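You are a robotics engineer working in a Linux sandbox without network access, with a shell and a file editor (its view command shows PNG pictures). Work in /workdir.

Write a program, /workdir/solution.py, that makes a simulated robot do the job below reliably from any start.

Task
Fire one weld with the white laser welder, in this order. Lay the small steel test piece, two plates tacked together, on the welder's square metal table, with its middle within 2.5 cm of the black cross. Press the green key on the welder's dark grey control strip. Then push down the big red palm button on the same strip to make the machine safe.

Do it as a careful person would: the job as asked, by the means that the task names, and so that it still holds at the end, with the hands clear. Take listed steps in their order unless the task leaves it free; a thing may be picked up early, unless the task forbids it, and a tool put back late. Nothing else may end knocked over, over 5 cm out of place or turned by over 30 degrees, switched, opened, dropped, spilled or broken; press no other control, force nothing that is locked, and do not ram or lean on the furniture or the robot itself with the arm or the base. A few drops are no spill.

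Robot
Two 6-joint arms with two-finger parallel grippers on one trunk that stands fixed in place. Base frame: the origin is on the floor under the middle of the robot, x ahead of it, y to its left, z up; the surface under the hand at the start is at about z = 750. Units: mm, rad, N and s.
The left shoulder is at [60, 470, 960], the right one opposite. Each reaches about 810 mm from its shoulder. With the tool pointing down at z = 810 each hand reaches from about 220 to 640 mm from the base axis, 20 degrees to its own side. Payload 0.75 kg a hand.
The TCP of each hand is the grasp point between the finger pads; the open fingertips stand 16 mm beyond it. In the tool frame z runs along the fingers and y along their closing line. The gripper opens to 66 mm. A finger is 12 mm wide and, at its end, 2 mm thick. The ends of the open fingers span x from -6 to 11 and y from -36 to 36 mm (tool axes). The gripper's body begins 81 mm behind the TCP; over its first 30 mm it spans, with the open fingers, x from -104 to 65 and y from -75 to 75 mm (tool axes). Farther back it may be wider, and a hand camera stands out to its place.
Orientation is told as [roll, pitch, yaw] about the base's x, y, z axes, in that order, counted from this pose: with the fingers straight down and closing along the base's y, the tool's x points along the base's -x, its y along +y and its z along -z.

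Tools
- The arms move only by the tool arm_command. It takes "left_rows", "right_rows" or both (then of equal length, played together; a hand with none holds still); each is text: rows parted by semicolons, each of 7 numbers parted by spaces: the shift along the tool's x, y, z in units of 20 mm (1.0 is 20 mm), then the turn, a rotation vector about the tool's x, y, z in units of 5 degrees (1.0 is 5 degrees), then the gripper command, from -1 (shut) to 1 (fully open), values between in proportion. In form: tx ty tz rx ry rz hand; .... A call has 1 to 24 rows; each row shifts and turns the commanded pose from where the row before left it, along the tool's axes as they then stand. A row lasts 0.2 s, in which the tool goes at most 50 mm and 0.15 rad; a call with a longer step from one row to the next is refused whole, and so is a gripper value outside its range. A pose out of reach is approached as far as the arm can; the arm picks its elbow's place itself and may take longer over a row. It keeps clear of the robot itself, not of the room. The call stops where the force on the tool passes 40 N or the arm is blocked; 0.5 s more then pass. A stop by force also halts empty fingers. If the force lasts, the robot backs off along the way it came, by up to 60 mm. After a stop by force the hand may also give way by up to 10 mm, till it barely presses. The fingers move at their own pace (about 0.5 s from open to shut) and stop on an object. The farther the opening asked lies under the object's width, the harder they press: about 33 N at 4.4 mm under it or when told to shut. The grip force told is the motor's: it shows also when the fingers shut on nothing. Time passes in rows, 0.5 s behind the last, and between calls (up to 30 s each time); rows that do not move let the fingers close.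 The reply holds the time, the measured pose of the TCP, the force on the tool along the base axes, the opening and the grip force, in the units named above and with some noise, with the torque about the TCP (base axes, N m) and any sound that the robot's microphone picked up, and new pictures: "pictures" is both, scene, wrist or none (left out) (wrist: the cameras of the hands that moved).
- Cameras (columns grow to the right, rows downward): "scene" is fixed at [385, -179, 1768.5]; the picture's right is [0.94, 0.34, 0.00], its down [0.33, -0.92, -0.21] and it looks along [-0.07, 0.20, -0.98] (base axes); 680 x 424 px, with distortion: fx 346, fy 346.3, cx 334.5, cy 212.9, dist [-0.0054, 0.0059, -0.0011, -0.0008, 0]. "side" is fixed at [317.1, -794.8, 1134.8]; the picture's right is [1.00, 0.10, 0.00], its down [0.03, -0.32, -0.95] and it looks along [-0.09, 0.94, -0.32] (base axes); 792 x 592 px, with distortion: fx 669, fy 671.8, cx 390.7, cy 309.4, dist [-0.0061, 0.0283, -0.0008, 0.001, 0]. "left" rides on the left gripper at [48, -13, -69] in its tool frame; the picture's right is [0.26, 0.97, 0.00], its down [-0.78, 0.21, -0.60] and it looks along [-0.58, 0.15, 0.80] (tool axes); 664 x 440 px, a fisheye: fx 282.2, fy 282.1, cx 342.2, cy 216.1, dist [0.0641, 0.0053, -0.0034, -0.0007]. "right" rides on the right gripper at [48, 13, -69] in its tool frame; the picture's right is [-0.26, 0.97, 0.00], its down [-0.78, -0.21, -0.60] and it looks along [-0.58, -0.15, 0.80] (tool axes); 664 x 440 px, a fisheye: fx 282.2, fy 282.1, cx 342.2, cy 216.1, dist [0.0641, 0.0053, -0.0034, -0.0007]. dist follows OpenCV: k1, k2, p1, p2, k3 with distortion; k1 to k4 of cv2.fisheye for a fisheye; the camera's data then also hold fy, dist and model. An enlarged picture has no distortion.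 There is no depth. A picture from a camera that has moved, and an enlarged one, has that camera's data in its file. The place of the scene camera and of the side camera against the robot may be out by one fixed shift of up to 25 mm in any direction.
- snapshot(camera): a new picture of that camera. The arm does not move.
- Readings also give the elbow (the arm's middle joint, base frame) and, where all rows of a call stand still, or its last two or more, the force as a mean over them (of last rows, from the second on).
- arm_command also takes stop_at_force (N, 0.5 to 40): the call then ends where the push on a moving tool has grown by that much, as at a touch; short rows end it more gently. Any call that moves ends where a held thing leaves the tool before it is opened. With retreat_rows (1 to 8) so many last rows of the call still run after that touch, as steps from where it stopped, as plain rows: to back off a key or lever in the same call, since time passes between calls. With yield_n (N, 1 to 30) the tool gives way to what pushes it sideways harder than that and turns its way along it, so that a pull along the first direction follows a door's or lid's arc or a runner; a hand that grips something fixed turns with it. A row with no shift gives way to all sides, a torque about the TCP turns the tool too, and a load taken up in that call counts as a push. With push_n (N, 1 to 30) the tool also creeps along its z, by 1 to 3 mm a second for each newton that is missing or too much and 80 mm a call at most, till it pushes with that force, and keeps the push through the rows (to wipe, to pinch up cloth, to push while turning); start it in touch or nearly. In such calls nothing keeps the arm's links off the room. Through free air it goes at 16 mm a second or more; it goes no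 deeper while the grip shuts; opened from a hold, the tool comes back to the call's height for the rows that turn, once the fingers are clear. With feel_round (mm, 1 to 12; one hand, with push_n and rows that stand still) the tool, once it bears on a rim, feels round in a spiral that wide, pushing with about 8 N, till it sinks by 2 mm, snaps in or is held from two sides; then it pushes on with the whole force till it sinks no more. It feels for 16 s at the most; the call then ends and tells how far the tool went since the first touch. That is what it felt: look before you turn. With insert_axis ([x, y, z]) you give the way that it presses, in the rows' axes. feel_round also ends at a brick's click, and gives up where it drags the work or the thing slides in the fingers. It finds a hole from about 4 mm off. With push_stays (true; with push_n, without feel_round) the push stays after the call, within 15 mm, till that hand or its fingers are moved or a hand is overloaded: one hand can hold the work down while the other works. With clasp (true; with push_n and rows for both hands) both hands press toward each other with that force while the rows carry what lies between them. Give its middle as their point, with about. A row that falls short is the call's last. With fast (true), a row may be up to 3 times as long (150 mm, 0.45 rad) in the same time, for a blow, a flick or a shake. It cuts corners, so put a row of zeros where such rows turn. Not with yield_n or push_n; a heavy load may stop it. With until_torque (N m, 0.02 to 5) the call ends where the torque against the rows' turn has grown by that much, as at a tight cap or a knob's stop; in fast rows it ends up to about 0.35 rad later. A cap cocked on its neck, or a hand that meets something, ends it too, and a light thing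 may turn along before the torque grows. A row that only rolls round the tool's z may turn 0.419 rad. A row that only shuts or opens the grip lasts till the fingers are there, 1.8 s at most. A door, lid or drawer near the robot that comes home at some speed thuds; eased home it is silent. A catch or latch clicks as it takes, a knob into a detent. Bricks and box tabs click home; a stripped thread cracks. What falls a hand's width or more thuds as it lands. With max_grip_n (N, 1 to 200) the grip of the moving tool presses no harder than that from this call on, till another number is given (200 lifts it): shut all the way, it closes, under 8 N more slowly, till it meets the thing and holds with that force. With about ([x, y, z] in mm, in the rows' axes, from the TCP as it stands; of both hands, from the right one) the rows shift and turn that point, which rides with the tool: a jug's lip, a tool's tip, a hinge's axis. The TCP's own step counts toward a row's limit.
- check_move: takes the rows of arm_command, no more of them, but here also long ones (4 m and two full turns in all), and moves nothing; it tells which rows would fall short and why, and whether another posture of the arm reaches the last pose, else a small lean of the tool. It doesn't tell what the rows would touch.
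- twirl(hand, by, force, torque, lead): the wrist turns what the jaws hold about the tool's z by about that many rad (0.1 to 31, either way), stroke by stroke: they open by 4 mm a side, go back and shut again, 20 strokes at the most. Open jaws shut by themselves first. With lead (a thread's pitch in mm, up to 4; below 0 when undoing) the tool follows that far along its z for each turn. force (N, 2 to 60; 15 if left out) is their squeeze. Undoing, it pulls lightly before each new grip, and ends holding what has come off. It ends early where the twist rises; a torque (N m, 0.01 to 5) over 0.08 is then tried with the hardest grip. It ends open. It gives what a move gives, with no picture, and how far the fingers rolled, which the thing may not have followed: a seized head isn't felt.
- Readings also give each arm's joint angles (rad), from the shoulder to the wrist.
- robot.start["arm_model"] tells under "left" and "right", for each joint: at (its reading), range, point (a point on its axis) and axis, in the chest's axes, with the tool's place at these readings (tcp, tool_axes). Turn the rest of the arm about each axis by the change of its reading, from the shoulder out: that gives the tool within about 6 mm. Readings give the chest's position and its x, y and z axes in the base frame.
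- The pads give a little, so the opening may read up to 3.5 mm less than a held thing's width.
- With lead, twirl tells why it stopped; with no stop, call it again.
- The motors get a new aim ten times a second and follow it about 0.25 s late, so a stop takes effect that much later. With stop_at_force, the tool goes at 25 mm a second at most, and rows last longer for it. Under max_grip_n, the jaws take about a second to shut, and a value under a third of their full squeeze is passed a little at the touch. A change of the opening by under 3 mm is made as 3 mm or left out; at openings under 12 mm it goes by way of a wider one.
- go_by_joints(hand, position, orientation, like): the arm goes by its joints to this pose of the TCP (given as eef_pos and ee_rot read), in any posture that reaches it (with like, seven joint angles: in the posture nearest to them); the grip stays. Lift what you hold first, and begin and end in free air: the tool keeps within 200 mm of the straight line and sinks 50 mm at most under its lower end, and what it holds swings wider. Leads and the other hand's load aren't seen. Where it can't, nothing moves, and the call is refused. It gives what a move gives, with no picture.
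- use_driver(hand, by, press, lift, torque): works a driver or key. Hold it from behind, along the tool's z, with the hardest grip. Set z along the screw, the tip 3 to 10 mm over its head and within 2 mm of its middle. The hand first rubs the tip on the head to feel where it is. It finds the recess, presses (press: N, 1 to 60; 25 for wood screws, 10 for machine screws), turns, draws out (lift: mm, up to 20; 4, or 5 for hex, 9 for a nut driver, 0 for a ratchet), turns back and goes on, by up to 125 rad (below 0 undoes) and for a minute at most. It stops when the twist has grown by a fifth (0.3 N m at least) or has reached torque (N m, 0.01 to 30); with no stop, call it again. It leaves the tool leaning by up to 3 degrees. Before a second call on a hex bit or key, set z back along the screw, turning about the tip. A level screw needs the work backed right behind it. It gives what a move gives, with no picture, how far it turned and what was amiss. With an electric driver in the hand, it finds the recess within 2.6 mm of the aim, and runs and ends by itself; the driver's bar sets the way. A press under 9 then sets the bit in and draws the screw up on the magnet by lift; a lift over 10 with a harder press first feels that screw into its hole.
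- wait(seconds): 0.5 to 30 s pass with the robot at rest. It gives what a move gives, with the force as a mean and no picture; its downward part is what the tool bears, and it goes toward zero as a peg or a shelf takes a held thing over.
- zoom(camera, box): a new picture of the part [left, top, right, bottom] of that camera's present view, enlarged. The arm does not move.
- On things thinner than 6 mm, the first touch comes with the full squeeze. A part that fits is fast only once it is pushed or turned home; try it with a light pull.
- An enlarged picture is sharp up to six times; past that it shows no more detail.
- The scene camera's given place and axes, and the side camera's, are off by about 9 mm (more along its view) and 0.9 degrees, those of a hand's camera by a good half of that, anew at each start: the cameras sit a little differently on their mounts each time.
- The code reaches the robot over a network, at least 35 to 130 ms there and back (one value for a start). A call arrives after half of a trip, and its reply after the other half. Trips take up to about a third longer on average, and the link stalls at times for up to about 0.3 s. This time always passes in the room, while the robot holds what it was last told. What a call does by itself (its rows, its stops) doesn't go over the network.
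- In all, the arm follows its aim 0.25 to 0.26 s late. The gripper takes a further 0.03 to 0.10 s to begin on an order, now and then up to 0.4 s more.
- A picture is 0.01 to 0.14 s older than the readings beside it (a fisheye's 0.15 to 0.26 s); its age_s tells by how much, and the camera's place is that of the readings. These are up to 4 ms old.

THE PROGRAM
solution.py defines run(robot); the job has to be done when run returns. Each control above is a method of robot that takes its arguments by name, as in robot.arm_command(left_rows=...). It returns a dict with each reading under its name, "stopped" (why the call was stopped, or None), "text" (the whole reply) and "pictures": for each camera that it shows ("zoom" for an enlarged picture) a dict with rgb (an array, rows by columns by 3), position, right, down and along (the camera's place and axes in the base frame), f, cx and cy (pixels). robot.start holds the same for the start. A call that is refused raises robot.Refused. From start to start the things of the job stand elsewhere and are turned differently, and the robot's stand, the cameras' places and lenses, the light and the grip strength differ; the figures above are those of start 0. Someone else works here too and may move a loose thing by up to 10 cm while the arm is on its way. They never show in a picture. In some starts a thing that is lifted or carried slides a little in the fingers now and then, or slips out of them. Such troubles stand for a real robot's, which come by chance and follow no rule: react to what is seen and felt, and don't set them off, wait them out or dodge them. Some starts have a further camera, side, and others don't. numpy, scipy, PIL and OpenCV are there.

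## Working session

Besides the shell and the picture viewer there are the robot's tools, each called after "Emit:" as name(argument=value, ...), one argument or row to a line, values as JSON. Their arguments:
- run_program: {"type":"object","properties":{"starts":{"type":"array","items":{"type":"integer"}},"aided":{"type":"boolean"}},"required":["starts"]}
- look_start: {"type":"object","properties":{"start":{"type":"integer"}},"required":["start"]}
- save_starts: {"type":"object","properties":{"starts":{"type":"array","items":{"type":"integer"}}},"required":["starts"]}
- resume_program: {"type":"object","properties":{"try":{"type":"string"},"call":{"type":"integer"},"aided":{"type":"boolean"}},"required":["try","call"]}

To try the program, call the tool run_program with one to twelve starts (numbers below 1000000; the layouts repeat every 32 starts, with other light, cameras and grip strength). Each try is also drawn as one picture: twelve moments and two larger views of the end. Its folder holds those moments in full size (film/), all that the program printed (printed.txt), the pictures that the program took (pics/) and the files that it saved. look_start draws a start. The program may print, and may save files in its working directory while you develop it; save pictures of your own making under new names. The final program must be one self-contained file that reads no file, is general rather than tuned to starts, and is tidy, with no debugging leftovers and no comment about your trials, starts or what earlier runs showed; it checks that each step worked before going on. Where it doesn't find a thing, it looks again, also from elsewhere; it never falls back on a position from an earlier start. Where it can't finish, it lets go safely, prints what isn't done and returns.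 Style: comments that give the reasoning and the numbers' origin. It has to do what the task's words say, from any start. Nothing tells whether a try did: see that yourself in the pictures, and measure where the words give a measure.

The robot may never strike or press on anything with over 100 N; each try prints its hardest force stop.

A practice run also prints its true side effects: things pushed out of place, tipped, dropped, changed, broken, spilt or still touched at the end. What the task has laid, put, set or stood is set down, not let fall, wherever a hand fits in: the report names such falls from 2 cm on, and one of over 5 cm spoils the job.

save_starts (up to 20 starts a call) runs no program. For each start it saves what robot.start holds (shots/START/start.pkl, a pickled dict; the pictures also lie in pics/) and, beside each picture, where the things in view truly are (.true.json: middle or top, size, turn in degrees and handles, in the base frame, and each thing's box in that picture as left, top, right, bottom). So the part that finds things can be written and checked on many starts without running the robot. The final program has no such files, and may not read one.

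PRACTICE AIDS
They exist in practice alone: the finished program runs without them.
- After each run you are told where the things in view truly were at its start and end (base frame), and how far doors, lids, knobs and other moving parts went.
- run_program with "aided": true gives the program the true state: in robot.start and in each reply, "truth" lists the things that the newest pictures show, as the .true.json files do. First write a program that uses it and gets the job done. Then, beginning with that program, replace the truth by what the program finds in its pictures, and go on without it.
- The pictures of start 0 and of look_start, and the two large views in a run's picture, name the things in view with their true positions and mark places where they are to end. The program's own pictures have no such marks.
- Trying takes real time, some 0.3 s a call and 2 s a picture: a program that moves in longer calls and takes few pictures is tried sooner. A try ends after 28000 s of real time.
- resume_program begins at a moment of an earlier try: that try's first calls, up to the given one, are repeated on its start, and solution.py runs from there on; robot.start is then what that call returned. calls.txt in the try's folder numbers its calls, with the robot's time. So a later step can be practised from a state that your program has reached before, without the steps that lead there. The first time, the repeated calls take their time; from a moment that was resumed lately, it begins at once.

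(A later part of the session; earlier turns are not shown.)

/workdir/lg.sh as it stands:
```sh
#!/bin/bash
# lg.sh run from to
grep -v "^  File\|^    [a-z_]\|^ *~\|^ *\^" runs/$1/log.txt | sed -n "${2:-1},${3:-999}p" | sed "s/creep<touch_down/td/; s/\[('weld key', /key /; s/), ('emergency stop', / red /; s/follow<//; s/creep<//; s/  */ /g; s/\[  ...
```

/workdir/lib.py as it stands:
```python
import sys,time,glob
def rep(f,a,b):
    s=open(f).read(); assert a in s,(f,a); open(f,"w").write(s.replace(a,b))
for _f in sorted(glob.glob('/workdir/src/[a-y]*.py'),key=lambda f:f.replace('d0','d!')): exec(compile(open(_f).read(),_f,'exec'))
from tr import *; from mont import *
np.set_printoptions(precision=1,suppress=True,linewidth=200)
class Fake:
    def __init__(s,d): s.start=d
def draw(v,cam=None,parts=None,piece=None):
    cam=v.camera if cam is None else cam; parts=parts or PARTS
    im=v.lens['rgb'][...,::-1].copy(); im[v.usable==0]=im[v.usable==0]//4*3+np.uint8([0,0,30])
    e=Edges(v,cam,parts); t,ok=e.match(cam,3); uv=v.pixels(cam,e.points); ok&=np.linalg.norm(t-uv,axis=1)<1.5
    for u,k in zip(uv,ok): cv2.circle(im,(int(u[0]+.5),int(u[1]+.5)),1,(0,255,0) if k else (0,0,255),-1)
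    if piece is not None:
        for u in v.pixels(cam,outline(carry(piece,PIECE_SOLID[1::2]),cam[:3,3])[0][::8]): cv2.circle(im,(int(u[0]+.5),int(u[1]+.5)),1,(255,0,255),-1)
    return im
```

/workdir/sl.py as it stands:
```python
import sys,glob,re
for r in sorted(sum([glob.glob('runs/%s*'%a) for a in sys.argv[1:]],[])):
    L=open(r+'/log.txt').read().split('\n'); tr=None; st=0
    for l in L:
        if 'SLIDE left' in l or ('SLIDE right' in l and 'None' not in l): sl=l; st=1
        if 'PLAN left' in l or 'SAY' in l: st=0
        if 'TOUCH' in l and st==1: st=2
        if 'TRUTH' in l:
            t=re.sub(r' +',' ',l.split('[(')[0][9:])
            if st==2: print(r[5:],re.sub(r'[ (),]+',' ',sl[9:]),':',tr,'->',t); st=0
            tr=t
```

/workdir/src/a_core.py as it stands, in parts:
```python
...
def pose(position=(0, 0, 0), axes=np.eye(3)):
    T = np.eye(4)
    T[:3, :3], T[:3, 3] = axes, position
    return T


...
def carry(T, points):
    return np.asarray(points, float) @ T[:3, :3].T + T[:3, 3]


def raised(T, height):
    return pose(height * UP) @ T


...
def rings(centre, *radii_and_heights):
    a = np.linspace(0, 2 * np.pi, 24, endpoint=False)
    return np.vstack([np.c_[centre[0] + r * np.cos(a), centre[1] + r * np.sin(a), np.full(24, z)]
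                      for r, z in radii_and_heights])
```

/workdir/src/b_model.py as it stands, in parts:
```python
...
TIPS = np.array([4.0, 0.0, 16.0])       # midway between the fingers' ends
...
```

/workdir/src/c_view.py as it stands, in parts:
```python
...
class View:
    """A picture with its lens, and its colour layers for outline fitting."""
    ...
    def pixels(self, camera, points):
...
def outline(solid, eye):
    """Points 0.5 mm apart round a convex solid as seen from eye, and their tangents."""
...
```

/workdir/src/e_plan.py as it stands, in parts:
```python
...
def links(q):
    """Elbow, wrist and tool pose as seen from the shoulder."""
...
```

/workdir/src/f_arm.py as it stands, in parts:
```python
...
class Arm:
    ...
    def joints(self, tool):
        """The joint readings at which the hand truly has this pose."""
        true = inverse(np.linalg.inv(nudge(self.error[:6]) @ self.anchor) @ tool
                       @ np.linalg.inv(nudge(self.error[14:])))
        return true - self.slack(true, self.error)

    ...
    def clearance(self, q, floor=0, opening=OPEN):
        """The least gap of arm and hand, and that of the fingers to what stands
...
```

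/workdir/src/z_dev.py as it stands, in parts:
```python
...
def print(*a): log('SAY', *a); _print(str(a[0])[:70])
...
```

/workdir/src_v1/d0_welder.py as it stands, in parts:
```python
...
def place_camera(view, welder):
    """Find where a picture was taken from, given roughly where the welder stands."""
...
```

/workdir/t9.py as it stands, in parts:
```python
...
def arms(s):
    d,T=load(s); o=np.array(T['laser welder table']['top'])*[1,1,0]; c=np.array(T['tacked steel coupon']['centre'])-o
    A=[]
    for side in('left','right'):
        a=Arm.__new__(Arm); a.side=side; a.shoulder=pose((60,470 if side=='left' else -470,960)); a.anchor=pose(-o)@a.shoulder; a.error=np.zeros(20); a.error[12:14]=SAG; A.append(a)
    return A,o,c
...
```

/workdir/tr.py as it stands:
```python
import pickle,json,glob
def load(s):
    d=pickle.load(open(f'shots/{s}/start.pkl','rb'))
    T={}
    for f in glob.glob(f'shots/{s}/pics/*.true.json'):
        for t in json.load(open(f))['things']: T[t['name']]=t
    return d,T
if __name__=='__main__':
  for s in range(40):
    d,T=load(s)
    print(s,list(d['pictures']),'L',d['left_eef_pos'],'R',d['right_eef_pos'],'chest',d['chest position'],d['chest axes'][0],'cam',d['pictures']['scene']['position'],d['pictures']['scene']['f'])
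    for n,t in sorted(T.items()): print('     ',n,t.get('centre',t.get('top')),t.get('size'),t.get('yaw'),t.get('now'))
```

```bash
cd /workdir && cat src/g_grasp.py src/h_job.py
```

```text
# ------------------------------------------------------------------ planning the move
HOVER = 25.0    # clears the piece, or the table, by more than the arm droops
OPEN_BENCH = pose((-5, -260, BENCH))    # between strip, table and blue box
SLIDE_OPENING = 14.0
# Where the fingertips may press on the piece: they stay 3 mm or more inside its edges.
SLIDE_SPOTS = [(0, 0), (15, 0), (-15, 0), *itertools.product((27, -27), (12, -12))]
# hold: the tool's pose in the piece's frame. way: the poses that the piece goes through.
Plan = namedtuple("Plan", "cost arm hold way")


def strain(arm, tools, floor, opening=OPEN):
    """A cost for coming close to things or to full stretch; infinite for a touch."""
    cost = 0
    for tool in tools:
        q = arm.joints(tool)
        body, tips = arm.clearance(q, floor, opening)
        if body < 0 or tips < 0:
            return np.inf
        cost = max(cost, max(25 - body, 0) ** 2 / 20 + max(8 - tips, 0) ** 2 / 2
                   + 3000 * max(q[1] - 1.14, 0) ** 2 + 400 * max(0.9 - q[2], 0) ** 2
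                   + 200 * max(abs(q[5]) - 2.75, 0) ** 2)
    return cost


def plan_way(arm, piece, hold, goal):
    """(cost, poses) of the best level carry. It may first swing to the right and draw
    in toward the robot, which takes the forearm out from under the lens. It stays low
    over the bench, and rises only where something stands in the way."""
    best, floor = (np.inf, None), piece[2, 3]
    away = piece[:3, 3] - np.r_[np.clip(piece[:2, 3], TABLE_LOW, TABLE_HIGH), floor]
    if np.linalg.norm(away) > PIECE[0] / 2 + 15:
        away = 0 * away
    lifted = pose(8 * away / (np.linalg.norm(away) + 1e-9)) @ raised(piece, HOVER)
    over, rise = raised(goal, HOVER), goal[2, 3] - floor
    for swing, out, back in itertools.product((0, 0.1, 0.2), (0, 60, 120, 180), (0, 50)):
        cost = 0.06 * (900 * swing + out + back)
        if cost >= best[0]:
            continue
        swung = arm.anchor @ pose(axes=turn("Z", -swing)) @ np.linalg.inv(arm.anchor) @ lifted
        swung = pose(swung[:3, 3], piece[:3, :3])
        foot = drawn = pose((-out, 0, 0)) @ swung
        short = pose((-back, 0, 0)) @ over
        for T in tool_line(drawn, raised(short, -rise), int(apart(drawn, short) / 20) + 1):
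            if (gaps(carry(T, PIECE_SKIN), STANDING).min() < 20
                    or strain(arm, [T @ hold, raised(T, rise) @ hold], floor) > 2):
                break
            foot = T
        way = [lifted, swung, drawn, foot, raised(foot, rise), short, over]
        poses = [T for A, B in zip(way, way[1:])
                 for T in tool_line(A, B, int(apart(A, B) / 30 + 0.99))]
        if all(gaps(carry(T, PIECE_SKIN)).min() > 3 for T in poses):
            cost += strain(arm, [T @ hold for T in poses], floor)
            best = min(best, (cost, way + [goal]), key=lambda b: b[0])
    return best


def plan_move(arm, piece, limit):
    """Choose how to hold the piece across its width, and how to carry it to the cross.

    The lens over the cross leaves no room for an upright hand, and a far piece is out
    of an upright hand's reach, so the hand leans, alike at both ends of the way.
    """
    holds = []
    for flip, lean, offset in itertools.product((0, np.pi), range(-48, 49, 4),
                                                (0, 10, -10, 18, -18, 26, -26)):
        # Held off its middle, the piece twists in the fingers. With a lean over zero
        # the camera is on the hand's underside, where it sees less.
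        holds.append((0.15 * abs(lean) + 0.03 * offset ** 2 + 0.3 * abs(offset) + 6 * (lean > 0),
                      tool_pose(np.array([offset, 0, 0]), flip, np.radians(lean))))
    best, least = None, limit
    for cost, hold in sorted(holds, key=lambda h: h[0]):
        if cost < least:
            cost += strain(arm, [piece @ hold, raised(piece, HOVER) @ hold], piece[2, 3])
        if cost >= least:
            continue
        goals = []
        for spin in range(-90, 91, 10):
            goal = pose(CROSS, turn("Z", np.radians(spin)) @ piece[:3, :3])
            tools = [goal @ hold, raised(goal, HOVER) @ hold]
            goals.append((0.05 * abs(spin) + strain(arm, tools, TABLE), goal))
        extra, goal = min(goals, key=lambda g: g[0])
        if cost + extra < least:
            toll, way = plan_way(arm, piece, hold, goal)
            if cost + extra + toll < least:
                least = cost + extra + toll
                best = Plan(least, arm, hold, way)
    return best


def plan_slide(arm, piece):
    """Choose how to slide the piece toward open bench with the fingertips on its top.
    That takes no room beside it, and reaches some 9 cm farther than a grip."""
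    if piece[2, 3] != BENCH:
        return None
    pulls = []
    for heading, length in itertools.product(np.radians(range(0, 360, 15)), (50, 100)):
        end = pose(length * turn("Z", heading)[:, 0]) @ piece
        gain = apart(piece, OPEN_BENCH) - apart(end, OPEN_BENCH)
        # It may lie against something, but has to draw away from it.
        if gain > 20 and all(gaps(carry(T, PIECE_SKIN), STANDING).min() > 2 * k - 4
                             for k, T in enumerate(tool_line(piece, end, 5))):
            pulls.append((30 - 0.3 * gain, end))
    pulls.sort(key=lambda pull: pull[0])
    holds = [(12 * abs(lean) + 6 * (lean > 0) + 0.5 * np.hypot(along, across),
              tool_pose(np.array([along, across, PIECE[2]]), yaw, lean))
             for along, across in SLIDE_SPOTS for yaw in np.radians(range(0, 360, 15))
             for lean in np.radians((-48, -40, -30, -20, -10, 0, 15, 30, 40, 48))]
    best, least = None, np.inf
    for cost, hold in sorted(holds, key=lambda h: h[0]):
        if pulls and cost + pulls[0][0] < least:
            cost += max(strain(arm, [piece @ hold], BENCH, SLIDE_OPENING),
                        strain(arm, [raised(piece, HOVER) @ hold], BENCH))
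        for toll, end in pulls:
            if cost + toll >= least:
                break
            way = tool_line(piece, end, 3) + [raised(end, HOVER)]
            toll += strain(arm, [T @ hold for T in way], BENCH, SLIDE_OPENING)
            if cost + toll < least:
                least = cost + toll
                best = Plan(least, arm, hold, [end])
    return best


# ------------------------------------------------------------------ the job
STANDBY = tool_pose(RED + (-20, 30, 130), 0, 0)     # right hand, out of the left arm's way
# Right hand, rolled a little so that the display shows beside its fingers.
WATCH = [tool_pose(np.array(tips), yaw, 0) @ pose(axes=turn("X", 0.25))
         for *tips, yaw in ((-35, -480, 920, 1.35), (-50, -470, 935, 1.5))]
SURVEY = [tool_pose(np.array(tips), yaw, lean)      # left hand, overlooking bench and table
          for *tips, yaw, lean in ((-60, -260, 920, 0, 0.35), (-110, -150, 920, 0.3, 0.4),
                                   (-90, -320, 890, -0.6, 0.35), (30, -260, 880, 0, 0.55))]
PARKED = np.r_[-0.7, TUCKED, -0.4]                  # left arm, off the machine, facing the table
ON_CROSS = 13.0     # of the 25 mm allowed; the rest is for the error of measuring
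EASY = 40.0         # a plan that costs more leaves under a centimetre somewhere


class Job:
    def __init__(self, robot):
        self.robot = robot
        self.left = self.right = self.scene = None
        self.arm = None         # the arm that is out over the welder
        self.piece = None       # its pose as last seen
        self.clicked = set()    # the buttons that have been heard to click

    def get_bearings(self):
        """Find the welder in the pictures, and with it where each hand truly is."""
        reply = self.robot.start
        for _ in range(4):
            views = {name: View(reply["pictures"][name]) for name in ("scene", "right", "left")}
            welder = find_welder(list(views.values()))
            if welder is not None:
                break
            # The hands may hide it: draw them back, tip their cameras ahead, look again.
            rows = ";".join(["1 0 -0.3 0 -0.8 0 1"] * 2 + ["0 0 0 0 0 0 1"] * 2)
            reply = self.robot.arm_command(left_rows=rows, right_rows=rows, pictures="both")
        else:
            raise Trouble("the welder is not to be seen")
        self.right = Arm(self.robot, "right", welder, reply)
        self.right.learn(views["right"])
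        self.park(self.right)
        self.right.look()
        # By now the right arm knows the welder's place better than the scene camera.
        self.arm = self.left = Arm(self.robot, "left", self.right.welder, reply)
        self.left.learn(views["left"])
        place_camera(views["scene"], welder)
        self.scene = views["scene"].camera
        self.piece = find_piece([view for view in views.values() if view.shown])
        if not views["left"].shown:
            self.left.travel(SURVEY[0])
            self.left.look()

    def park(self, arm):
        goal = PARKED if arm is self.left else arm.joints(STANDBY)
        if np.abs(arm.q - goal).max() > 0.06:
            arm.follow(arm.route(goal))

    def use(self, arm):
        """One arm works at a time, with the other parked out of its way."""
        if arm is not self.arm:
            self.park(self.arm)
            self.arm = arm
        return arm

    # -- the test piece
    def overhead(self):
        """A new view from the scene camera, as a list: empty if its place is unknown."""
        if self.scene is None:
            return []
        view = View(self.robot.snapshot(camera="scene")["pictures"]["scene"])
        view.camera = self.scene
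        return [view]

    def search(self):
        for tool in [None] + SURVEY:
            if tool is not None:
                if not np.isfinite(strain(self.left, [tool], 0)):
                    continue
                self.use(self.left).travel(tool)
            self.piece = find_piece([self.arm.look()] + self.overhead())
            if self.piece is not None:
                return
        raise Trouble("the piece is not to be seen")

    def come_down(self, plan, opening):
        """Bring the fingertips down at the piece, checking on the way that it is still
        there. Returns how far over their planned height they touch."""
        arm, hold, piece = self.use(plan.arm), plan.hold, self.piece
        arm.set_grip(OPEN)      # or the fingers would hide the piece
        high = raised(piece, 60) @ hold
        roomy = min(arm.clearance(arm.joints(high), piece[2, 3])) > 12
        for height in (60 if roomy else HOVER + 5, HOVER):
            arm.travel(raised(piece, height) @ hold)
            seen = confirm_piece(arm.look(piece), piece)
            # With the camera on the hand's underside, it comes into view only low down.
            if seen is not None:
                piece = seen
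            elif height == HOVER or not any(
                    confirm_piece(view, piece) is not None for view in self.overhead()):
                raise Trouble("the piece is not where it was")
        self.piece = piece
        arm.set_grip(opening)
        arm.trim(raised(piece, 18) @ hold)
        height = arm.touch_down(piece @ hold)
        if height > PIECE[2] - 2:
            raise Trouble("the fingers came down on something")
        return height

    def slide(self, plan):
        arm = plan.arm
        floor = self.come_down(plan, SLIDE_OPENING)
        # The pads hold steel far better than the bench does; half of this is friction.
        arm.glide(raised(plan.way[-1], floor) @ plan.hold, pace=6, force=10)
        self.piece = None
        self.let_go()
        arm.set_grip(OPEN)

    def pick_and_place(self, plan):
        arm, hold = plan.arm, plan.hold
        lifted, *way, goal = plan.way
        self.come_down(plan, OPEN)
        arm.set_grip(0)
        if not arm.holding:
            raise Trouble("the fingers did not close on the piece")
        arm.glide(lifted @ hold)
        arm.trim(lifted @ hold, 3)
        arm.glide(*[T @ hold for T in way])
        # The piece may have slid in the fingers: see where it is now.
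        carried = arm.tool @ np.linalg.inv(hold)
        seen = confirm_piece(arm.look(carried), carried, 20)
        if seen is not None:
            goal = pose((carried - seen)[:3, 3]) @ goal
        if not arm.holding:
            raise Trouble("the piece has left the fingers")
        if arm.touch_down(goal @ hold) > 15:
            raise Trouble("the piece does not come down on the table")
        arm.set_grip(OPEN)
        arm.glide(raised(arm.tool, HOVER + 5))
        arm.glide(raised(way[-2], 5) @ hold)
        self.piece = plan.way[-1]

    def park_and_check(self):
        """Take the left hand off the machine, and measure where the piece has ended."""
        self.park(self.left)
        views = [self.left.look(self.piece)] + self.overhead()
        seen = [T for T in (confirm_piece(v, self.piece, 20) for v in views) if T is not None]
        self.piece = seen[0] if seen else find_piece(views)
        return self.on_cross()

    def on_cross(self):
        return self.piece is not None and apart(self.piece, pose(CROSS)) < ON_CROSS

    def lay_piece(self):
        """One attempt; tells whether the piece lies on the cross, with the hand away."""
        if self.piece is None:
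            self.let_go()
            self.search()
        if not self.on_cross():
            self.move_piece()
        return self.on_cross() and self.park_and_check()

    def move_piece(self):
        """Only the left arm reaches the cross. Where it cannot take the piece with ease,
        one of the arms first slides it to a better place."""
        if plan := plan_move(self.left, self.piece, EASY):
            self.pick_and_place(plan)
        elif plans := [p for arm in (self.left, self.right) if (p := plan_slide(arm, self.piece))]:
            self.slide(min(plans, key=lambda p: p.cost + 15 * (p.arm is self.right)))
        elif plan := plan_move(self.left, self.piece, np.inf):
            self.pick_and_place(plan)
        else:
            raise Trouble("the hands cannot get at the piece")

    def let_go(self):
        """Set down what the hand holds, where it is, and lift the fingers clear."""
        arm = self.arm
        tips = carry(arm.tool, TIPS)
        if arm is self.left and arm.grip == -1:
            if arm.opening > 4 and tips[2] > support(tips) + 10:
                arm.touch_down(raised(arm.tool, support(tips) - tips[2]))
            arm.set_grip(OPEN)
        if gaps(carry(arm.tool, [TIPS]))[0] < 15:
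            arm.glide(raised(arm.tool, HOVER + 5))

    # -- the controls
    def display(self):
        self.let_go()
        self.right.set_grip(0)
        for tool in WATCH:
            if apart(self.right.tool, tool) > 15:
                self.use(self.right).travel(tool)
            if word := read_display(self.right.look()):
                return word
        return None

    def press(self, name, top):
        """Push a button with the shut fingertips until it clicks."""
        arm, tool = self.right, tool_pose(top, 0.5, 0)
        for offset in ((0, 0, 60), (25, -10, 70), (-10, 25, 60)):
            arm.travel(pose(offset) @ tool)
            points, share = arm.look().shown.get(name, (0, 0))
            if points > 10 and share > 0.5:
                break
        else:
            raise Trouble(f"the {name} is not to be seen")
        arm.glide(raised(tool, 25))
        arm.look()
        before, force = arm.clicks, 6
        try:
            arm.trim(raised(tool, 12))
            height = 12
            # A stiff button takes 25 N, and friction adds some 6 N to the reading.
            while arm.clicks == before and arm.push < 32 and force < 50 and height > -20:
                arm.bear(raised(tool, height - 3), force)
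                last, height = height, (arm.tool - tool)[2, 3]
                force += 3 * (last - height < 1.2)
            if arm.push < 26:       # one step past the click, so that it is surely home
                arm.bear(raised(tool, height - 3), force + 3)
        except Trouble as trouble:
            print(f"The push on the {name} ended early: {trouble}")
        if arm.clicks > before:
            self.clicked.add(name)
        arm.glide(raised(arm.tool, 60))

    def fire_weld(self):
        """One attempt; tells whether the weld is through. The display keeps DONE after a
        weld, so while it reads READY none has been fired."""
        word = self.display()
        if word == "DONE" or (word is None and "key" in self.clicked):
            return True
        if word == "NO WORK":
            self.piece = None
            self.persist(self.lay_piece, 8)
        elif word in ("READY", None):
            self.press("key", KEY)
        self.robot.wait(seconds=WELD_TIME)      # the red button would cut the weld short
        return False

    def make_safe(self):
        """One attempt; tells whether the red button has latched."""
        word = self.display()
        if word == "E-STOP" or (word is None and "red button" in self.clicked):
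            return True
        self.press("red button", RED)
        return False

    def persist(self, attempt, times):
        for _ in range(times):
            try:
                if attempt():
                    return
            except Trouble as trouble:
                print(f"Trying again: {trouble}")
                self.piece = None
        raise Trouble(f"{times} attempts failed")

    def clear_hands(self):
        if self.arm:
            self.let_go()
            self.park(self.arm)
        return True


def run(robot):
    job = Job(robot)
    steps = [("lay the piece on the cross", job.lay_piece, 16),
             ("fire the weld", job.fire_weld, 6),
             ("push the red button", job.make_safe, 6)]
    try:
        job.get_bearings()
        while steps:
            job.persist(*steps[0][1:])
            del steps[0]
        print("Done: the piece lies on the cross, one weld is fired, the machine is stopped.")
    except (Trouble, robot.Refused) as trouble:
        print(f"Not done: {', '.join(step[0] for step in steps)} ({trouble}).")
    try:
        job.persist(job.clear_hands, 3)
    except (Trouble, robot.Refused) as trouble:
        print(f"The hands are not parked ({trouble}).")
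```

```bash
cd /workdir && cat exp_far.py; cat runs/017_start31/printed.txt | cut -c1-300 | head -40; python3 sl.py 017; cat src/z_dev.py; ls src
```

```text
_gb0 = Job.get_bearings
def _gb(s):
    global OPEN_BENCH
    _gb0(s); keep = OPEN_BENCH; OPEN_BENCH = pose((400, -300, BENCH))
    def out():
        if s.piece is None: s.let_go(); s.search()
        d = np.hypot(*(s.piece - s.left.anchor)[:2, 3]); p = d < 735 and plan_slide(s.left, s.piece)
        if not p: print('far at %.0f' % d); return True
        s.slide(p)
    s.persist(out, 8); OPEN_BENCH = keep; s.left.travel(SURVEY[0]); log('BACK')
Job.get_bearings = _gb
Job.fire_weld = Job.make_safe = lambda s: True
Trying again: stopped in row 10 (left hand): the arm was blocked (uppe
Trying again: the left arm is held up
far at 719
Done: the piece lies on the cross, one weld is fired, the machine is s
017_start31 left [ 0.5 -0.1 -0.9] 0.5 [ 0. 0. 10.5] [ 121. -278.7] 20  : [ 72. -367. 754.] -90.0  -> [ 113. -286. 754.] -91.0 
017_start31 left [ 0.5 -0.1 -0.9] 0.5 [ 0. 0. 10.5] [ 210.6 -260.1] 11  : [ 113. -286. 754.] -91.0  -> [ 202. -266. 754.] -92.0 
017_start31 left [ 0.6 -0.2 -0.8] 0.64 [ 0. 0. 11.2] [ 250.4 -263.6] 28  : [ 202. -266. 754.] -92.0  -> [ 243. -269. 754.] -93.0 
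017_start31 left [ 0.7 -0.2 -0.7] -0.74 [ 0. 0. 11.7] [ 291.7 -280.6] 43  : [ 243. -269. 754.] -93.0  -> [ 244. -274. 754.] -97.0 
017_start31 left [ 0.6 -0.1 -0.8] 0.64 [27. 12. 11.2] [ 292.3 -286.4] 46  : [ 244. -274. 754.] -97.0  -> [ 285. -289. 754.] -99.0 
017_start31 left [ 0.6 -0.1 -0.8] 0.64 [27. 12. 11.2] [ 185.1 -287.6] 27  : [ 285. -289. 754.] -99.0  -> [ 187. -276. 754.] -89.0 
017_start31 left [ 0.4 -0.2 -0.9] 0.5 [ 0. 0. 10.5] [ 86. -275.6] 8  : [ 187. -276. 754.] -89.0  -> [ 89. -269. 754.] -86.0 
017_start31 left [-0. 0. -1.] -0.0 [0. 0. 8.] [ -11.6 -266.8] 5  : [ 89. -269. 754.] -86.0  -> [ -6. -261. 754.] -84.0 
017_start5 left [ 0.6 -0.2 -0.8] 0.64 [ 0. 0. 11.2] [ 220.8 -268.6] 10  : [ 123. -270. 754.] -90.0  -> [ 213. -277. 754.] -91.0 
017_start5 left [ 0.7 -0. -0.7] -0.74 [27. 12. 11.7] [ 261.9 -262.8] 50  : [ 213. -277. 754.] -91.0  -> [ 210. -278. 754.] -87.0 
017_start5 left [ 0.6 0. -0.8] 0.64 [27. 12. 11.2] [ 253.7 -251.2] 48  : [ 210. -278. 754.] -87.0  -> [ 238. -265. 754.] -96.0 
017_start5 left [ 0.7 -0.1 -0.7] 0.74 [ 0. 0. 11.7] [ 274.4 -228.4] 71  : [ 238. -265. 754.] -96.0  -> [ 235. -264. 754.] -92.0 
017_start5 left [ 0.7 -0. -0.7] 0.74 [ 0. 0. 11.7] [ 270. -229.] 67  : [ 235. -264. 754.] -92.0  -> [ 234. -264. 754.] -90.0 
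017_start5 left [ 0.7 -0.2 -0.7] -0.74 [27. 12. 11.7] [ 276.9 -288.7] 65  : [ 234. -264. 754.] -90.0  -> [ 234. -264. 754.] -91.0 
017_start5 left [ 0.7 -0.2 -0.7] -0.74 [27. 12. 11.7] [ 268.8 -298.4] 64  : [ 234. -264. 754.] -91.0  -> [ 234. -264. 754.] -91.0 


# ---- development only
import sys as _sys, traceback as _tb, pickle as _pk
np.set_printoptions(precision=1, suppress=True, linewidth=220)
_L = []; _V = []; _N = [0]
def log(*a): _L.append(' '.join(('%.1f' % x if isinstance(x, float) else str(x)) for x in a))
def _who():
    return '<'.join([f.name for f in _tb.extract_stack()[::-1] if f.name not in ('_who', '_note', 'play', '_learn', '_fp', '_call', '<listcomp>', '<genexpr>')][:2])
def _draw(v, piece=None):
    cam = v.camera; im = v.lens['rgb'][..., ::-1].copy()
    e = Edges(v, cam, PARTS)
    if len(e.points):
        t, ok = e.match(cam, 3); uv = v.pixels(cam, e.points); ok &= np.linalg.norm(t - uv, axis=1) < 1.5
        for u, k in zip(uv, ok): cv2.circle(im, (int(u[0] + .5), int(u[1] + .5)), 1, (0, 255, 0) if k else (0, 0, 255), -1)
    if piece is not None:
        for u in v.pixels(cam, outline(carry(piece, PIECE_SOLID[1::2]), cam[:3, 3])[0][::8]): cv2.circle(im, (int(u[0] + .5), int(u[1] + .5)), 1, (255, 0, 255), -1)
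    return im
_note0, _learn0, _fp0, _mp0, _run0 = Arm.note, Arm.learn, find_piece, match_piece, run
def _note(s, r):
    _note0(s, r)
    extra = [l for l in r['text'].split('\n') if l and not l.startswith(('clock', 'left_', 'right_', 'left joints allow', 'right joints allow', 'chest', 'pictures', 'picture', 'stops so far'))]
    log(_N[0], 't', r['clock'], s.side[0], _who(), 'tips', carry(s.tool, TIPS), 'lead', np.round(s.lead() * 1000).astype(int), 'F', r[s.side + '_ft_force'], 'w', s.opening, 'el%.2f' % s.q[2], '|'.join(extra)[:150])
def _learn(s, v, piece=None):
    T = s.tool; ok = _learn0(s, v, piece); n = sum(c for c, f in v.shown.values())
    v.k = len(_V); v.piece = None; v.state = (s.side, s.mount, s.opening, s.reply['clock']); _V.append(v)
    log('   LOOK', v.k, ok, n, '%.2f' % (sum(c * f for c, f in v.shown.values()) / max(n, 1)), (s.tool - T)[:3, 3], np.degrees(between(T, s.tool)[3:]), 'tips', carry(s.tool, TIPS))
    return ok
def _p(p): return None if p is None else (p[:3, 3], round(float(np.degrees(np.arctan2(p[1, 0], p[0, 0])) % 180), 1))
def _mp(v, *a):
    r = _mp0(v, *a)
    if r[0] > .3: log('      match', getattr(v, 'k', 'scene'), '%.2f' % r[0], _p(r[1]))
    return r
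_cp0, _rd0, _pr0, _td0 = confirm_piece, read_display, plan_slide, Arm.touch_down
def confirm_piece(v, *a):
    p = v.piece = _cp0(v, *a)
    if not hasattr(v, 'k'): v.k = len(_V); v.state = None; _V.append(v)
    if p is None: log('   UNCONFIRMED', v.k)
    return p
def read_display(v):
    w = _rd0(v); log('   DISPLAY', v.k, w); return w
_sl0 = Job.slide
def _sl(s, p):
    piece = s.piece; log('   SLIDE', p.arm.side, ((piece @ p.hold)[:3, 2], float((piece @ p.hold)[2, 0].round(2)), carry(p.hold, TIPS), p.way[-1][:2, 3], round(p.cost))); _sl0(s, p)
Job.slide = _sl
def _td(s, tool):
    h = _td0(s, tool); log('   TOUCH', h, 'miss', (s.tool - tool)[:2, 3], np.degrees(between(tool, s.tool)[3:])); return h
Arm.touch_down = _td
_print = print
def print(*a): log('SAY', *a); _print(str(a[0])[:70])
def _fp(views):
    views = list(views); p = _fp0(views)
    for v in views:
        v.piece = p
        if not hasattr(v, 'k'): v.k = len(_V); v.state = None; _V.append(v)
    log('   PIECE', _p(p)); return p
Arm.note, Arm.learn, find_piece, match_piece = _note, _learn, _fp, _mp
_pm0 = plan_move
def plan_move(arm, piece, *a):
    p = _pm0(arm, piece, *a)
    if p is None: log('   PLAN none'); return p
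    G = piece @ p.hold; q = arm.joints(G)
    log('   PLAN', arm.side, 'cost', float(p.cost), 'lean', np.degrees(np.arcsin(-G[2, 0])), 'z', G[:3, 2], 'off', carry(p.hold, TIPS)[0], 'spin', np.degrees(between(piece, p.way[-1])[5]), 'via', (p.way[2] - p.way[0])[:2, 3], 'el %.2f' % q[2], np.round(arm.clearance(q, piece[2, 3])))
    return p
class _R:
    def __init__(s, r):
        s.r = r; s.start = r.start; s.Refused = r.Refused; s.last = None
        T = {t['name']: t for t in r.start.get('truth', [])}
        s.o = np.array(T['laser welder emergency stop']['centre']) * [1, 1, 0] + [90, 700, 0] if 'laser welder emergency stop' in T else np.zeros(3)
    def __getattr__(s, n):
        def _call(**k):
            _N[0] += 1; d = getattr(s.r, n)(**k)
            T = {t['name']: t for t in d.get('truth') or []}
            if d.get('pictures') and T:
                c = T.get('tacked steel coupon', {})
                log('   TRUTH', np.array(c['centre']) - s.o if c else None, c.get('yaw'), [(k[13:], t.get('now')) for k, t in T.items() if 'key' in k or 'stop' in k])
            return d
        return _call
def run(robot):
    _L.clear(); _V.clear(); _N[0] = 0
    try: _run0(_R(robot))
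    except Exception as e:
        log(_tb.format_exc()); print('EXC', repr(e)[:150])
    open('log.txt', 'w').write('\n'.join(_L).replace('array', '') + '\n')
    for v in _V: cv2.imwrite('look%02d.jpg' % v.k, _draw(v, v.piece))
    _pk.dump([(v.lens, v.camera, v.usable, v.piece, v.state) for v in _V], open('views.pkl', 'wb'))
a_core.py
b_model.py
c_view.py
d0_welder.py
d1_display.py
d_find.py
e_plan.py
f_arm.py
g_grasp.py
h_job.py
z_dev.py
```

```bash
cd /workdir && ./lg.sh 017_start31 | grep -n -i -B8 -A6 "block\|held up" | head -120
```

```text
187-112 t 210.7 l td [281.3 -259.4 772.2] lead [-3 -10 -2 9 -8 -9] F [-4.4, 3.8, 6.0] w 13.8 el1.00 
188-113 t 211.7 l td [280.7 -260.1 770.4] lead [-1 -6 1 -3 -3 1] F [-0.4, -0.3, 3.8] w 13.8 el1.01 
189-114 t 212.7 l td [279.6 -259.5 764.9] lead [1 -12 -3 3 -2 -7] F [-14.3, 11.9, 6.8] w 13.8 el1.00 
190-115 t 213.7 l td [280.9 -258.6 764.6] lead [2 -5 3 -1 -6 -4] F [-4.9, 2.4, 6.3] w 13.8 el1.00 
191-116 t 214.7 l bear<touch_down [279. -258.1 763.9] lead [1 15 15 -20 8 2] F [11.1, -11.2, 8.0] w 13.8 el1.00 
192-117 t 215.7 l bear<touch_down [278.9 -256.4 764.3] lead [-1 -18 1 10 -6 -15] F [-11.1, 9.3, 4.0] w 13.8 el1.00 
193- TOUCH 2.7 miss [-1. 2.6] [0.5 -0.6 -0.8]
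194-118 t 218.3 l glide [294.4 -246.3 764.1] lead [40 36 -20 -5 7 7] F [5.7, -6.6, -1.2] w 13.8 el0.93 the left upper arm leant on something, up to 40 N|h
195:SAY Trying again: stopped in row 10 (left hand): the arm was blocked (upper arm on something outside); the commanded pose is now the measured one
196-119 t 219.9 l glide [293. -244.3 785. ] lead [-3 -61 1 10 4 -11] F [18.9, -16.1, -12.0] w 13.8 el0.95 the left upper arm leant on something, up to 15 
197- TRUTH [285. -289. 754.] -99.0 key -0.0 red 0.0)]
198- LOOK 28 False 0 0.00 [0. 0. 0.] [-0. -0. 0.] [293. -244.3 785. ]
199- TRUTH [285. -289. 754.] -99.0 key -0.0 red 0.0)]
200- match scene 0.74 (([284.7, -287.5, 750. ]), 81.4)
201- match scene 0.42 (([-72.8, 13.9, 790. ]), 139.3)
--
218-132 t 241.9 l td [291.7 -273.8 764.5] lead [-4 -10 -5 9 -5 -8] F [-18.6, 18.1, 9.2] w 13.8 el0.76 hardest press of base, trunk or arm so far: 40 N
219-133 t 242.9 l td [292.2 -275.4 763.9] lead [-7 -9 -2 -7 12 -2] F [17.4, -17.3, 2.8] w 13.8 el0.77 hardest press of base, trunk or arm so far: 40 N
220-134 t 243.9 l td [291.6 -274.6 764.2] lead [-9 -4 -12 -4 17 -8] F [-5.8, 6.3, 7.5] w 13.8 el0.77 hardest press of base, trunk or arm so far: 40 N
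221-135 t 244.9 l bear<touch_down [291.2 -273.3 764.1] lead [-2 0 11 -14 5 -2] F [12.4, -11.7, 6.2] w 13.8 el0.77 hardest press of base, trunk or arm so f
222-136 t 245.9 l bear<touch_down [290.9 -272.4 764.1] lead [-1 -19 -2 0 0 -6] F [-5.8, 4.6, 4.1] w 13.8 el0.77 hardest press of base, trunk or arm so far
223- TOUCH 2.5 miss [1. 2.] [-0.1 -0.5 -0.4]
224-137 t 248.5 l glide [299.2 -270. 763.4] lead [57 -14 12 1 1 -12] F [-4.3, -12.9, 5.6] w 13.8 el0.80 the left upper arm leant on something, up to 32 N|
225-138 t 249.5 l glide [298.2 -271.7 763.6] lead [2 -28 -6 3 2 -6] F [-11.3, 7.8, 2.1] w 13.8 el0.80 the left upper arm leant on something, up to 32 N|ha
226:SAY Trying again: the left arm is held up
227-139 t 251.1 l glide [297.8 -267.9 784.3] lead [-4 -61 -2 9 6 -9] F [16.4, -15.4, -11.4] w 13.8 el0.83 the left upper arm leant on something, up to 14 
228- TRUTH [285. -289. 754.] -99.0 key -0.0 red 0.0)]
229- LOOK 32 False 0 0.00 [0. 0. 0.] [-0. -0. -0.] [297.8 -268. 784.3]
230- TRUTH [285. -289. 754.] -99.0 key -0.0 red 0.0)]
231- match scene 0.65 (([285.1, -287.6, 750. ]), 80.7)
232- match scene 0.44 (([-68.2, -1.8, 790. ]), 141.4)
```

```bash
cd /workdir && grep -n "SLIDE\|SAY\|BACK\|PLAN" runs/017_start31/log.txt | cut -c1-200; ls runs/017_start31 | head -80 | tr '\n' ' '; ls runs/017_start31/film; sed -n 115,120p runs/017_start31/calls.txt | cut -c1-300; cat t9.py | head -40
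```

```text
15:   SLIDE left (([ 0.5, -0.1, -0.9]), 0.5, ([ 0. ,  0. , 10.5]), ([ 121. , -278.7]), 20)
49:   SLIDE left (([ 0.5, -0.1, -0.9]), 0.5, ([ 0. ,  0. , 10.5]), ([ 210.6, -260.1]), 11)
81:   SLIDE left (([ 0.6, -0.2, -0.8]), 0.64, ([ 0. ,  0. , 11.2]), ([ 250.4, -263.6]), 28)
115:   SLIDE left (([ 0.7, -0.2, -0.7]), -0.74, ([ 0. ,  0. , 11.7]), ([ 291.7, -280.6]), 43)
159:   SLIDE left (([ 0.6, -0.1, -0.8]), 0.64, ([27. , 12. , 11.2]), ([ 292.3, -286.4]), 46)
192:   SLIDE left (([ 0.7, -0.1, -0.7]), 0.74, ([27. , 12. , 11.7]), ([ 321.7, -253.4]), 88)
214:SAY Trying again: stopped in row 10 (left hand): the arm was blocked (upper arm on something outside); the commanded pose is now the measured one
223:   SLIDE left (([ 0.7, -0.1, -0.7]), 0.74, ([15. ,  0. , 11.7]), ([ 320. , -252.2]), 90)
248:SAY Trying again: the left arm is held up
257:SAY far at 719
260:BACK
261:   PLAN none
262:   SLIDE left (([ 0.6, -0.1, -0.8]), 0.64, ([27. , 12. , 11.2]), ([ 185.1, -287.6]), 27)
299:   PLAN none
300:   SLIDE left (([ 0.4, -0.2, -0.9]), 0.5, ([ 0. ,  0. , 10.5]), ([  86. , -275.6]), 8)
332:   PLAN none
333:   SLIDE left (([-0.,  0., -1.]), -0.0, ([0., 0., 8.]), ([ -11.6, -266.8]), 5)
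371:   PLAN left cost 6.1 lean -24.0 z [-0.   0.4 -0.9] off 0.0 spin -40.0 via [-0.  0.] el 0.94 [51. 21.]
423:SAY Done: the piece lies on the cross, one weld is fired, the machine is stopped.
calls.txt film film.png log.txt look00.jpg look01.jpg look02.jpg look03.jpg look04.jpg look05.jpg look06.jpg look07.jpg look08.jpg look09.jpg look10.jpg look11.jpg look12.jpg look13.jpg look14.jpg look15.jpg look16.jpg look17.jpg look18.jpg look19.jpg look20.jpg look21.jpg look22.jpg look23.jpg look24.jpg look25.jpg look26.jpg look27.jpg look28.jpg look29.jpg look30.jpg look31.jpg look32.jpg look33.jpg look34.jpg look35.jpg look36.jpg look37.jpg look38.jpg look39.jpg look40.jpg look41.jpg look42.jpg look43.jpg look44.jpg look45.jpg look46.jpg look47.jpg look48.jpg look49.jpg look50.jpg pics printed.txt solution.py views.pkl 00_0s.png
01_24s.png
02_57s.png
03_82s.png
04_107s.png
05_141s.png
06_189s.png
07_221s.png
08_268s.png
09_324s.png
10_434s.png
11_473s.png
115 213.7 s arm_command
116 214.7 s arm_command
117 215.7 s arm_command
118 218.3 s arm_command
119 219.9 s arm_command
120 220.9 s arm_command
from lib import *
# nominal plans for all layouts
def arms(s):
    d,T=load(s); o=np.array(T['laser welder table']['top'])*[1,1,0]; c=np.array(T['tacked steel coupon']['centre'])-o
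    A=[]
    for side in('left','right'):
        a=Arm.__new__(Arm); a.side=side; a.shoulder=pose((60,470 if side=='left' else -470,960)); a.anchor=pose(-o)@a.shoulder; a.error=np.zeros(20); a.error[12:14]=SAG; A.append(a)
    return A,o,c
SAG=0
def desc(a,P,p):
    if p is None: return '-'
    G=P@p.hold
    return 'c%.0f lean %.0f off %.0f el %.2f cl %s'%(p.cost,np.degrees(np.arcsin(-G[2,0])),carry(p.hold,TIPS)[0],a.joints(G)[2],np.round(a.clearance(a.joints(G),750)))
if __name__=='__main__':
  for s in range(32):
    (L,R),o,c=arms(s); P=pose((c[0],c[1],750),turn('Z',np.pi/2)); t=time.time()
    p=plan_move(L,P,CROSS,np.inf); t1=time.time()-t
    r=plan_move(R,P,np.array([10,10-o[1],750]),np.inf) if p is None or p.cost>25 else None
    print(s,c[:2],desc(L,P,p),'| R',desc(R,P,r),'%.1f'%t1, '' if p is None else p.way[3][:2,3])
```

```bash
cd /workdir && grep -l "leant\|blocked" runs/*/log.txt; cat t11.py
```

```text
runs/017_start31/log.txt
from t9 import *
rng=np.random.default_rng(int(sys.argv[1])); N=int(sys.argv[2]); res=[]
for n in range(N):
    s=rng.integers(32); (L,R),o,c=arms(s)
    while 1:
        a=rng.random()*6.283; P=pose((c[0],c[1],750),turn('Z',np.pi/2+rng.normal()*float(sys.argv[3]))); P[:2,3]+=rng.uniform(55,100)*np.array([np.cos(a),np.sin(a)])
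        if gaps(carry(P,PIECE_SKIN)+[0,0,1],STANDING).min()>2 and P[0,3]>-135: break
    t=time.time(); st=P[:2,3].copy(); yaw=np.degrees(np.arctan2(P[1,0],P[0,0]))%180; h=[]; ok=False
    for k in range(6):
        p=plan_move(L,P,EASY)
        if p: h.append('G%.0f'%p.cost); ok=True; break
        ps=[p for a in(L,R) if (p:=plan_slide(a,P))]
        if ps:
            p=min(ps,key=lambda p:p.cost+15*(p.arm is R)); h.append('%s%.0f(el%.2f)'%(p.arm.side[0],p.cost,p.arm.joints(P@p.hold)[2])); P=p.way[-1]; continue
        p=plan_move(L,P,np.inf)
        if p: h.append('H%.0f'%p.cost); ok=True
        break
    res.append(ok)
    if not ok or len(h)>2 or any(x[0] in 'rH' or (x[0]=='l' and int(x[1:x.index('(')])>30) for x in h): print(s,o[:2],st.round(),'yaw %.0f'%yaw,'dL %.0f'%np.hypot(*(st+o[:2]-[60,470])),h,'' if ok else 'FAIL','%.0fs'%(time.time()-t),flush=True)
print(sum(res),'of',N)
```

```bash
cd /workdir && cat lib.py; cat > t18.py <<'E'
from t9 import *
(L,R),o,c=arms(31); print(o, L.anchor[:3,3])
V=pickle.load(open('runs/017_start31/views.pkl','rb'))
for k in (26,27,28,30,31,32):
    lens,cam,us,pc,st=V[k]
    if st is None: continue
    tool=cam@np.linalg.inv(st[1]); 
    for dz in (0,-21):
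        q=L.joints(raised(tool,dz)); e,w,t=links(q); E=carry(L.anchor,e); W=carry(L.anchor,w)
        print(k,carry(raised(tool,dz),TIPS),'q',np.round(q*100),'elbow',E,'wrist',W,L.clearance(q,750))
E
python3 t18.py
```

```text
import sys,time,glob
def rep(f,a,b):
    s=open(f).read(); assert a in s,(f,a); open(f,"w").write(s.replace(a,b))
for _f in sorted(glob.glob('/workdir/src/[a-y]*.py'),key=lambda f:f.replace('d0','d!')): exec(compile(open(_f).read(),_f,'exec'))
from tr import *; from mont import *
np.set_printoptions(precision=1,suppress=True,linewidth=200)
class Fake:
    def __init__(s,d): s.start=d
def draw(v,cam=None,parts=None,piece=None):
    cam=v.camera if cam is None else cam; parts=parts or PARTS
    im=v.lens['rgb'][...,::-1].copy(); im[v.usable==0]=im[v.usable==0]//4*3+np.uint8([0,0,30])
    e=Edges(v,cam,parts); t,ok=e.match(cam,3); uv=v.pixels(cam,e.points); ok&=np.linalg.norm(t-uv,axis=1)<1.5
    for u,k in zip(uv,ok): cv2.circle(im,(int(u[0]+.5),int(u[1]+.5)),1,(0,255,0) if k else (0,0,255),-1)
    if piece is not None:
        for u in v.pixels(cam,outline(carry(piece,PIECE_SOLID[1::2]),cam[:3,3])[0][::8]): cv2.circle(im,(int(u[0]+.5),int(u[1]+.5)),1,(255,0,255),-1)
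    return im
[370. 350.   0.] [-310.  120.  960.]
26 [ 277.9 -260.9  818.9] q [-71.  99.  96.  83.  63. 198.] elbow [ -94.7  -65.1 1073.7] wrist [ 116.2 -246.3  961. ] (np.float64(22.286271895451137), np.float64(38.21819768318278))
26 [ 277.9 -260.9  797.9] q [-71. 103.  96.  86.  60. 193.] elbow [ -91.5  -67.8 1062.6] wrist [ 116.2 -246.3  940. ] (np.float64(20.291324195662497), np.float64(34.585443891962655))
27 [ 278.6 -257.7  785.6] q [-69. 103. 101.  89.  52. 193.] elbow [ -88.3  -63.5 1063.4] wrist [ 117.8 -234.   927.5] (np.float64(23.721706989066988), np.float64(39.77491342688927))
27 [ 278.6 -257.7  764.6] q [-69. 107. 100.  93.  50. 188.] elbow [ -84.9  -66.2 1050.6] wrist [ 117.8 -234.   906.5] (np.float64(11.197508410709816), np.float64(39.77491342688927))
28 [ 293.  -244.3  785. ] q [-66. 105.  95.  78.  55. 205.] elbow [ -80.1  -57.4 1056.2] wrist [ 135.8 -224.   931.4] (np.float64(13.556547033368489), np.float64(52.54201500153465))
28 [ 293.  -244.3  764. ] q [-66. 110.  93.  81.  52. 201.] elbow [ -77.   -59.8 1043.5] wrist [ 135.8 -224.   910.4] (np.float64(12.497838011504271), np.float64(52.54201500153471))
30 [ 286.4 -270.2  815.1] q [-70. 104.  88.  73.  61. 211.] elbow [ -88.8  -65.4 1061.3] wrist [ 127.3 -246.5  959. ] (np.float64(18.3178629673086), np.float64(30.159755271103837))
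30 [ 286.4 -270.2  794.1] q [-70. 108.  88.  77.  59. 207.] elbow [ -86.   -67.8 1050. ] wrist [ 127.3 -246.5  938. ] (np.float64(15.041644382996537), np.float64(27.145495172325695))
31 [ 287.6 -268.8  781.9] q [-69. 110.  88.  78.  56. 206.] elbow [ -83.6  -68.  1043.5] wrist [ 128.7 -244.3  925.8] (np.float64(15.130888995867167), np.float64(28.693901014222888))
31 [ 287.6 -268.8  760.9] q [-69. 114.  86.  81.  54. 202.] elbow [ -81.   -70.2 1030.2] wrist [ 128.7 -244.3  904.8] (np.float64(9.35268228835048), np.float64(28.69390101422283))
32 [ 297.8 -268.   784.3] q [-67. 112.  82.  66.  55. 223.] elbow [ -77.6  -62.7 1038.4] wrist [ 142.4 -235.7  930.5] (np.float64(14.816258613535624), np.float64(31.151079012477396))
32 [ 297.8 -268.   763.3] q [-67. 116.  81.  69.  53. 219.] elbow [ -75.1  -64.7 1025.3] wrist [ 142.4 -235.7  909.5] (np.float64(14.019018410897957), np.float64(31.15107901247734))
```

View /workdir/runs/017_start31/film/07_221s.png

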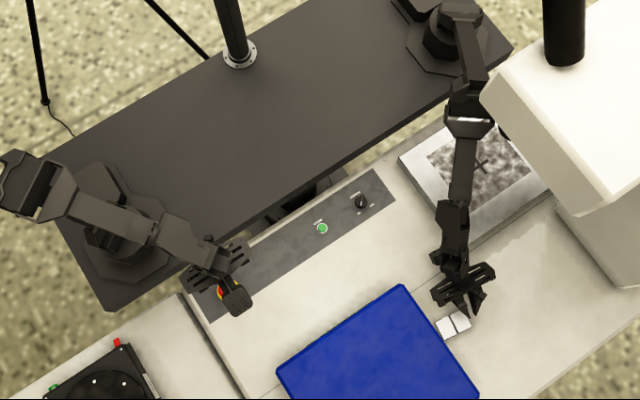

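```bash
cd /workdir && cat tr.py | head -20; cat mont.py; cat > t19.py <<'E'
from t9 import *
out=[]
for s in range(32):
    d,T=load(s); o=np.array(T['laser welder table']['top'])*[1,1,0]
    if 'side' not in d['pictures']: continue
    v=View(d['pictures']['side'])
    ok=place_camera(v,pose(o)); cam=v.camera if ok else pose(-o)@v.given
    im=v.lens['rgb'][...,::-1].copy(); c=v.pixels(cam,[0,0,1090]); k=4
    if not(70<c[0]<700 and 60<c[1]<500): continue
    x0,y0=int(c[0])-60,int(c[1])-60
    im=cv2.resize(im[y0:y0+120,x0:x0+120],None,fx=k,fy=k,interpolation=cv2.INTER_CUBIC)
    for u in v.pixels(cam,outline(rings((0,0),(35,1040),(35,1170)),cam[:3,3])[0][::10]): cv2.circle(im,(int((u[0]-x0+.5)*k),int((u[1]-y0+.5)*k)),1,(0,0,255),-1)
    cv2.putText(im,'%d %s'%(s,ok),(5,15),0,.5,(0,255,0))
    out.append(im); print(s,ok,np.linalg.norm(cam[:3,3]-[0,0,1090])/v.lens['f']/k)
    if len(out)==3: break
cv2.imwrite('v/m.png',np.hstack(out))
E
python3 t19.py
```

```text
import pickle,json,glob
def load(s):
    d=pickle.load(open(f'shots/{s}/start.pkl','rb'))
    T={}
    for f in glob.glob(f'shots/{s}/pics/*.true.json'):
        for t in json.load(open(f))['things']: T[t['name']]=t
    return d,T
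if __name__=='__main__':
  for s in range(40):
    d,T=load(s)
    print(s,list(d['pictures']),'L',d['left_eef_pos'],'R',d['right_eef_pos'],'chest',d['chest position'],d['chest axes'][0],'cam',d['pictures']['scene']['position'],d['pictures']['scene']['f'])
    for n,t in sorted(T.items()): print('     ',n,t.get('centre',t.get('top')),t.get('size'),t.get('yaw'),t.get('now'))
import cv2,numpy as np,sys
def mont(files,out,cols=3,scale=1,labels=None):
    ims=[cv2.imread(f) if isinstance(f,str) else f for f in files]
    ims=[cv2.resize(i,None,fx=scale,fy=scale,interpolation=cv2.INTER_AREA if scale<1 else cv2.INTER_CUBIC) for i in ims]
    h=max(i.shape[0] for i in ims); w=max(i.shape[1] for i in ims)
    rows=(len(ims)+cols-1)//cols
    M=np.zeros((rows*h,cols*w,3),np.uint8)
    for k,i in enumerate(ims):
        r,c=divmod(k,cols); M[r*h:r*h+i.shape[0],c*w:c*w+i.shape[1]]=i
        cv2.putText(M,str(labels[k] if labels else k),(c*w+4,r*h+18),0,0.6,(0,255,255),2)
    cv2.imwrite(out,M)
0 True 0.4310965707375354
2 True 0.3016157742203398
3 True 0.41887812826565785
```

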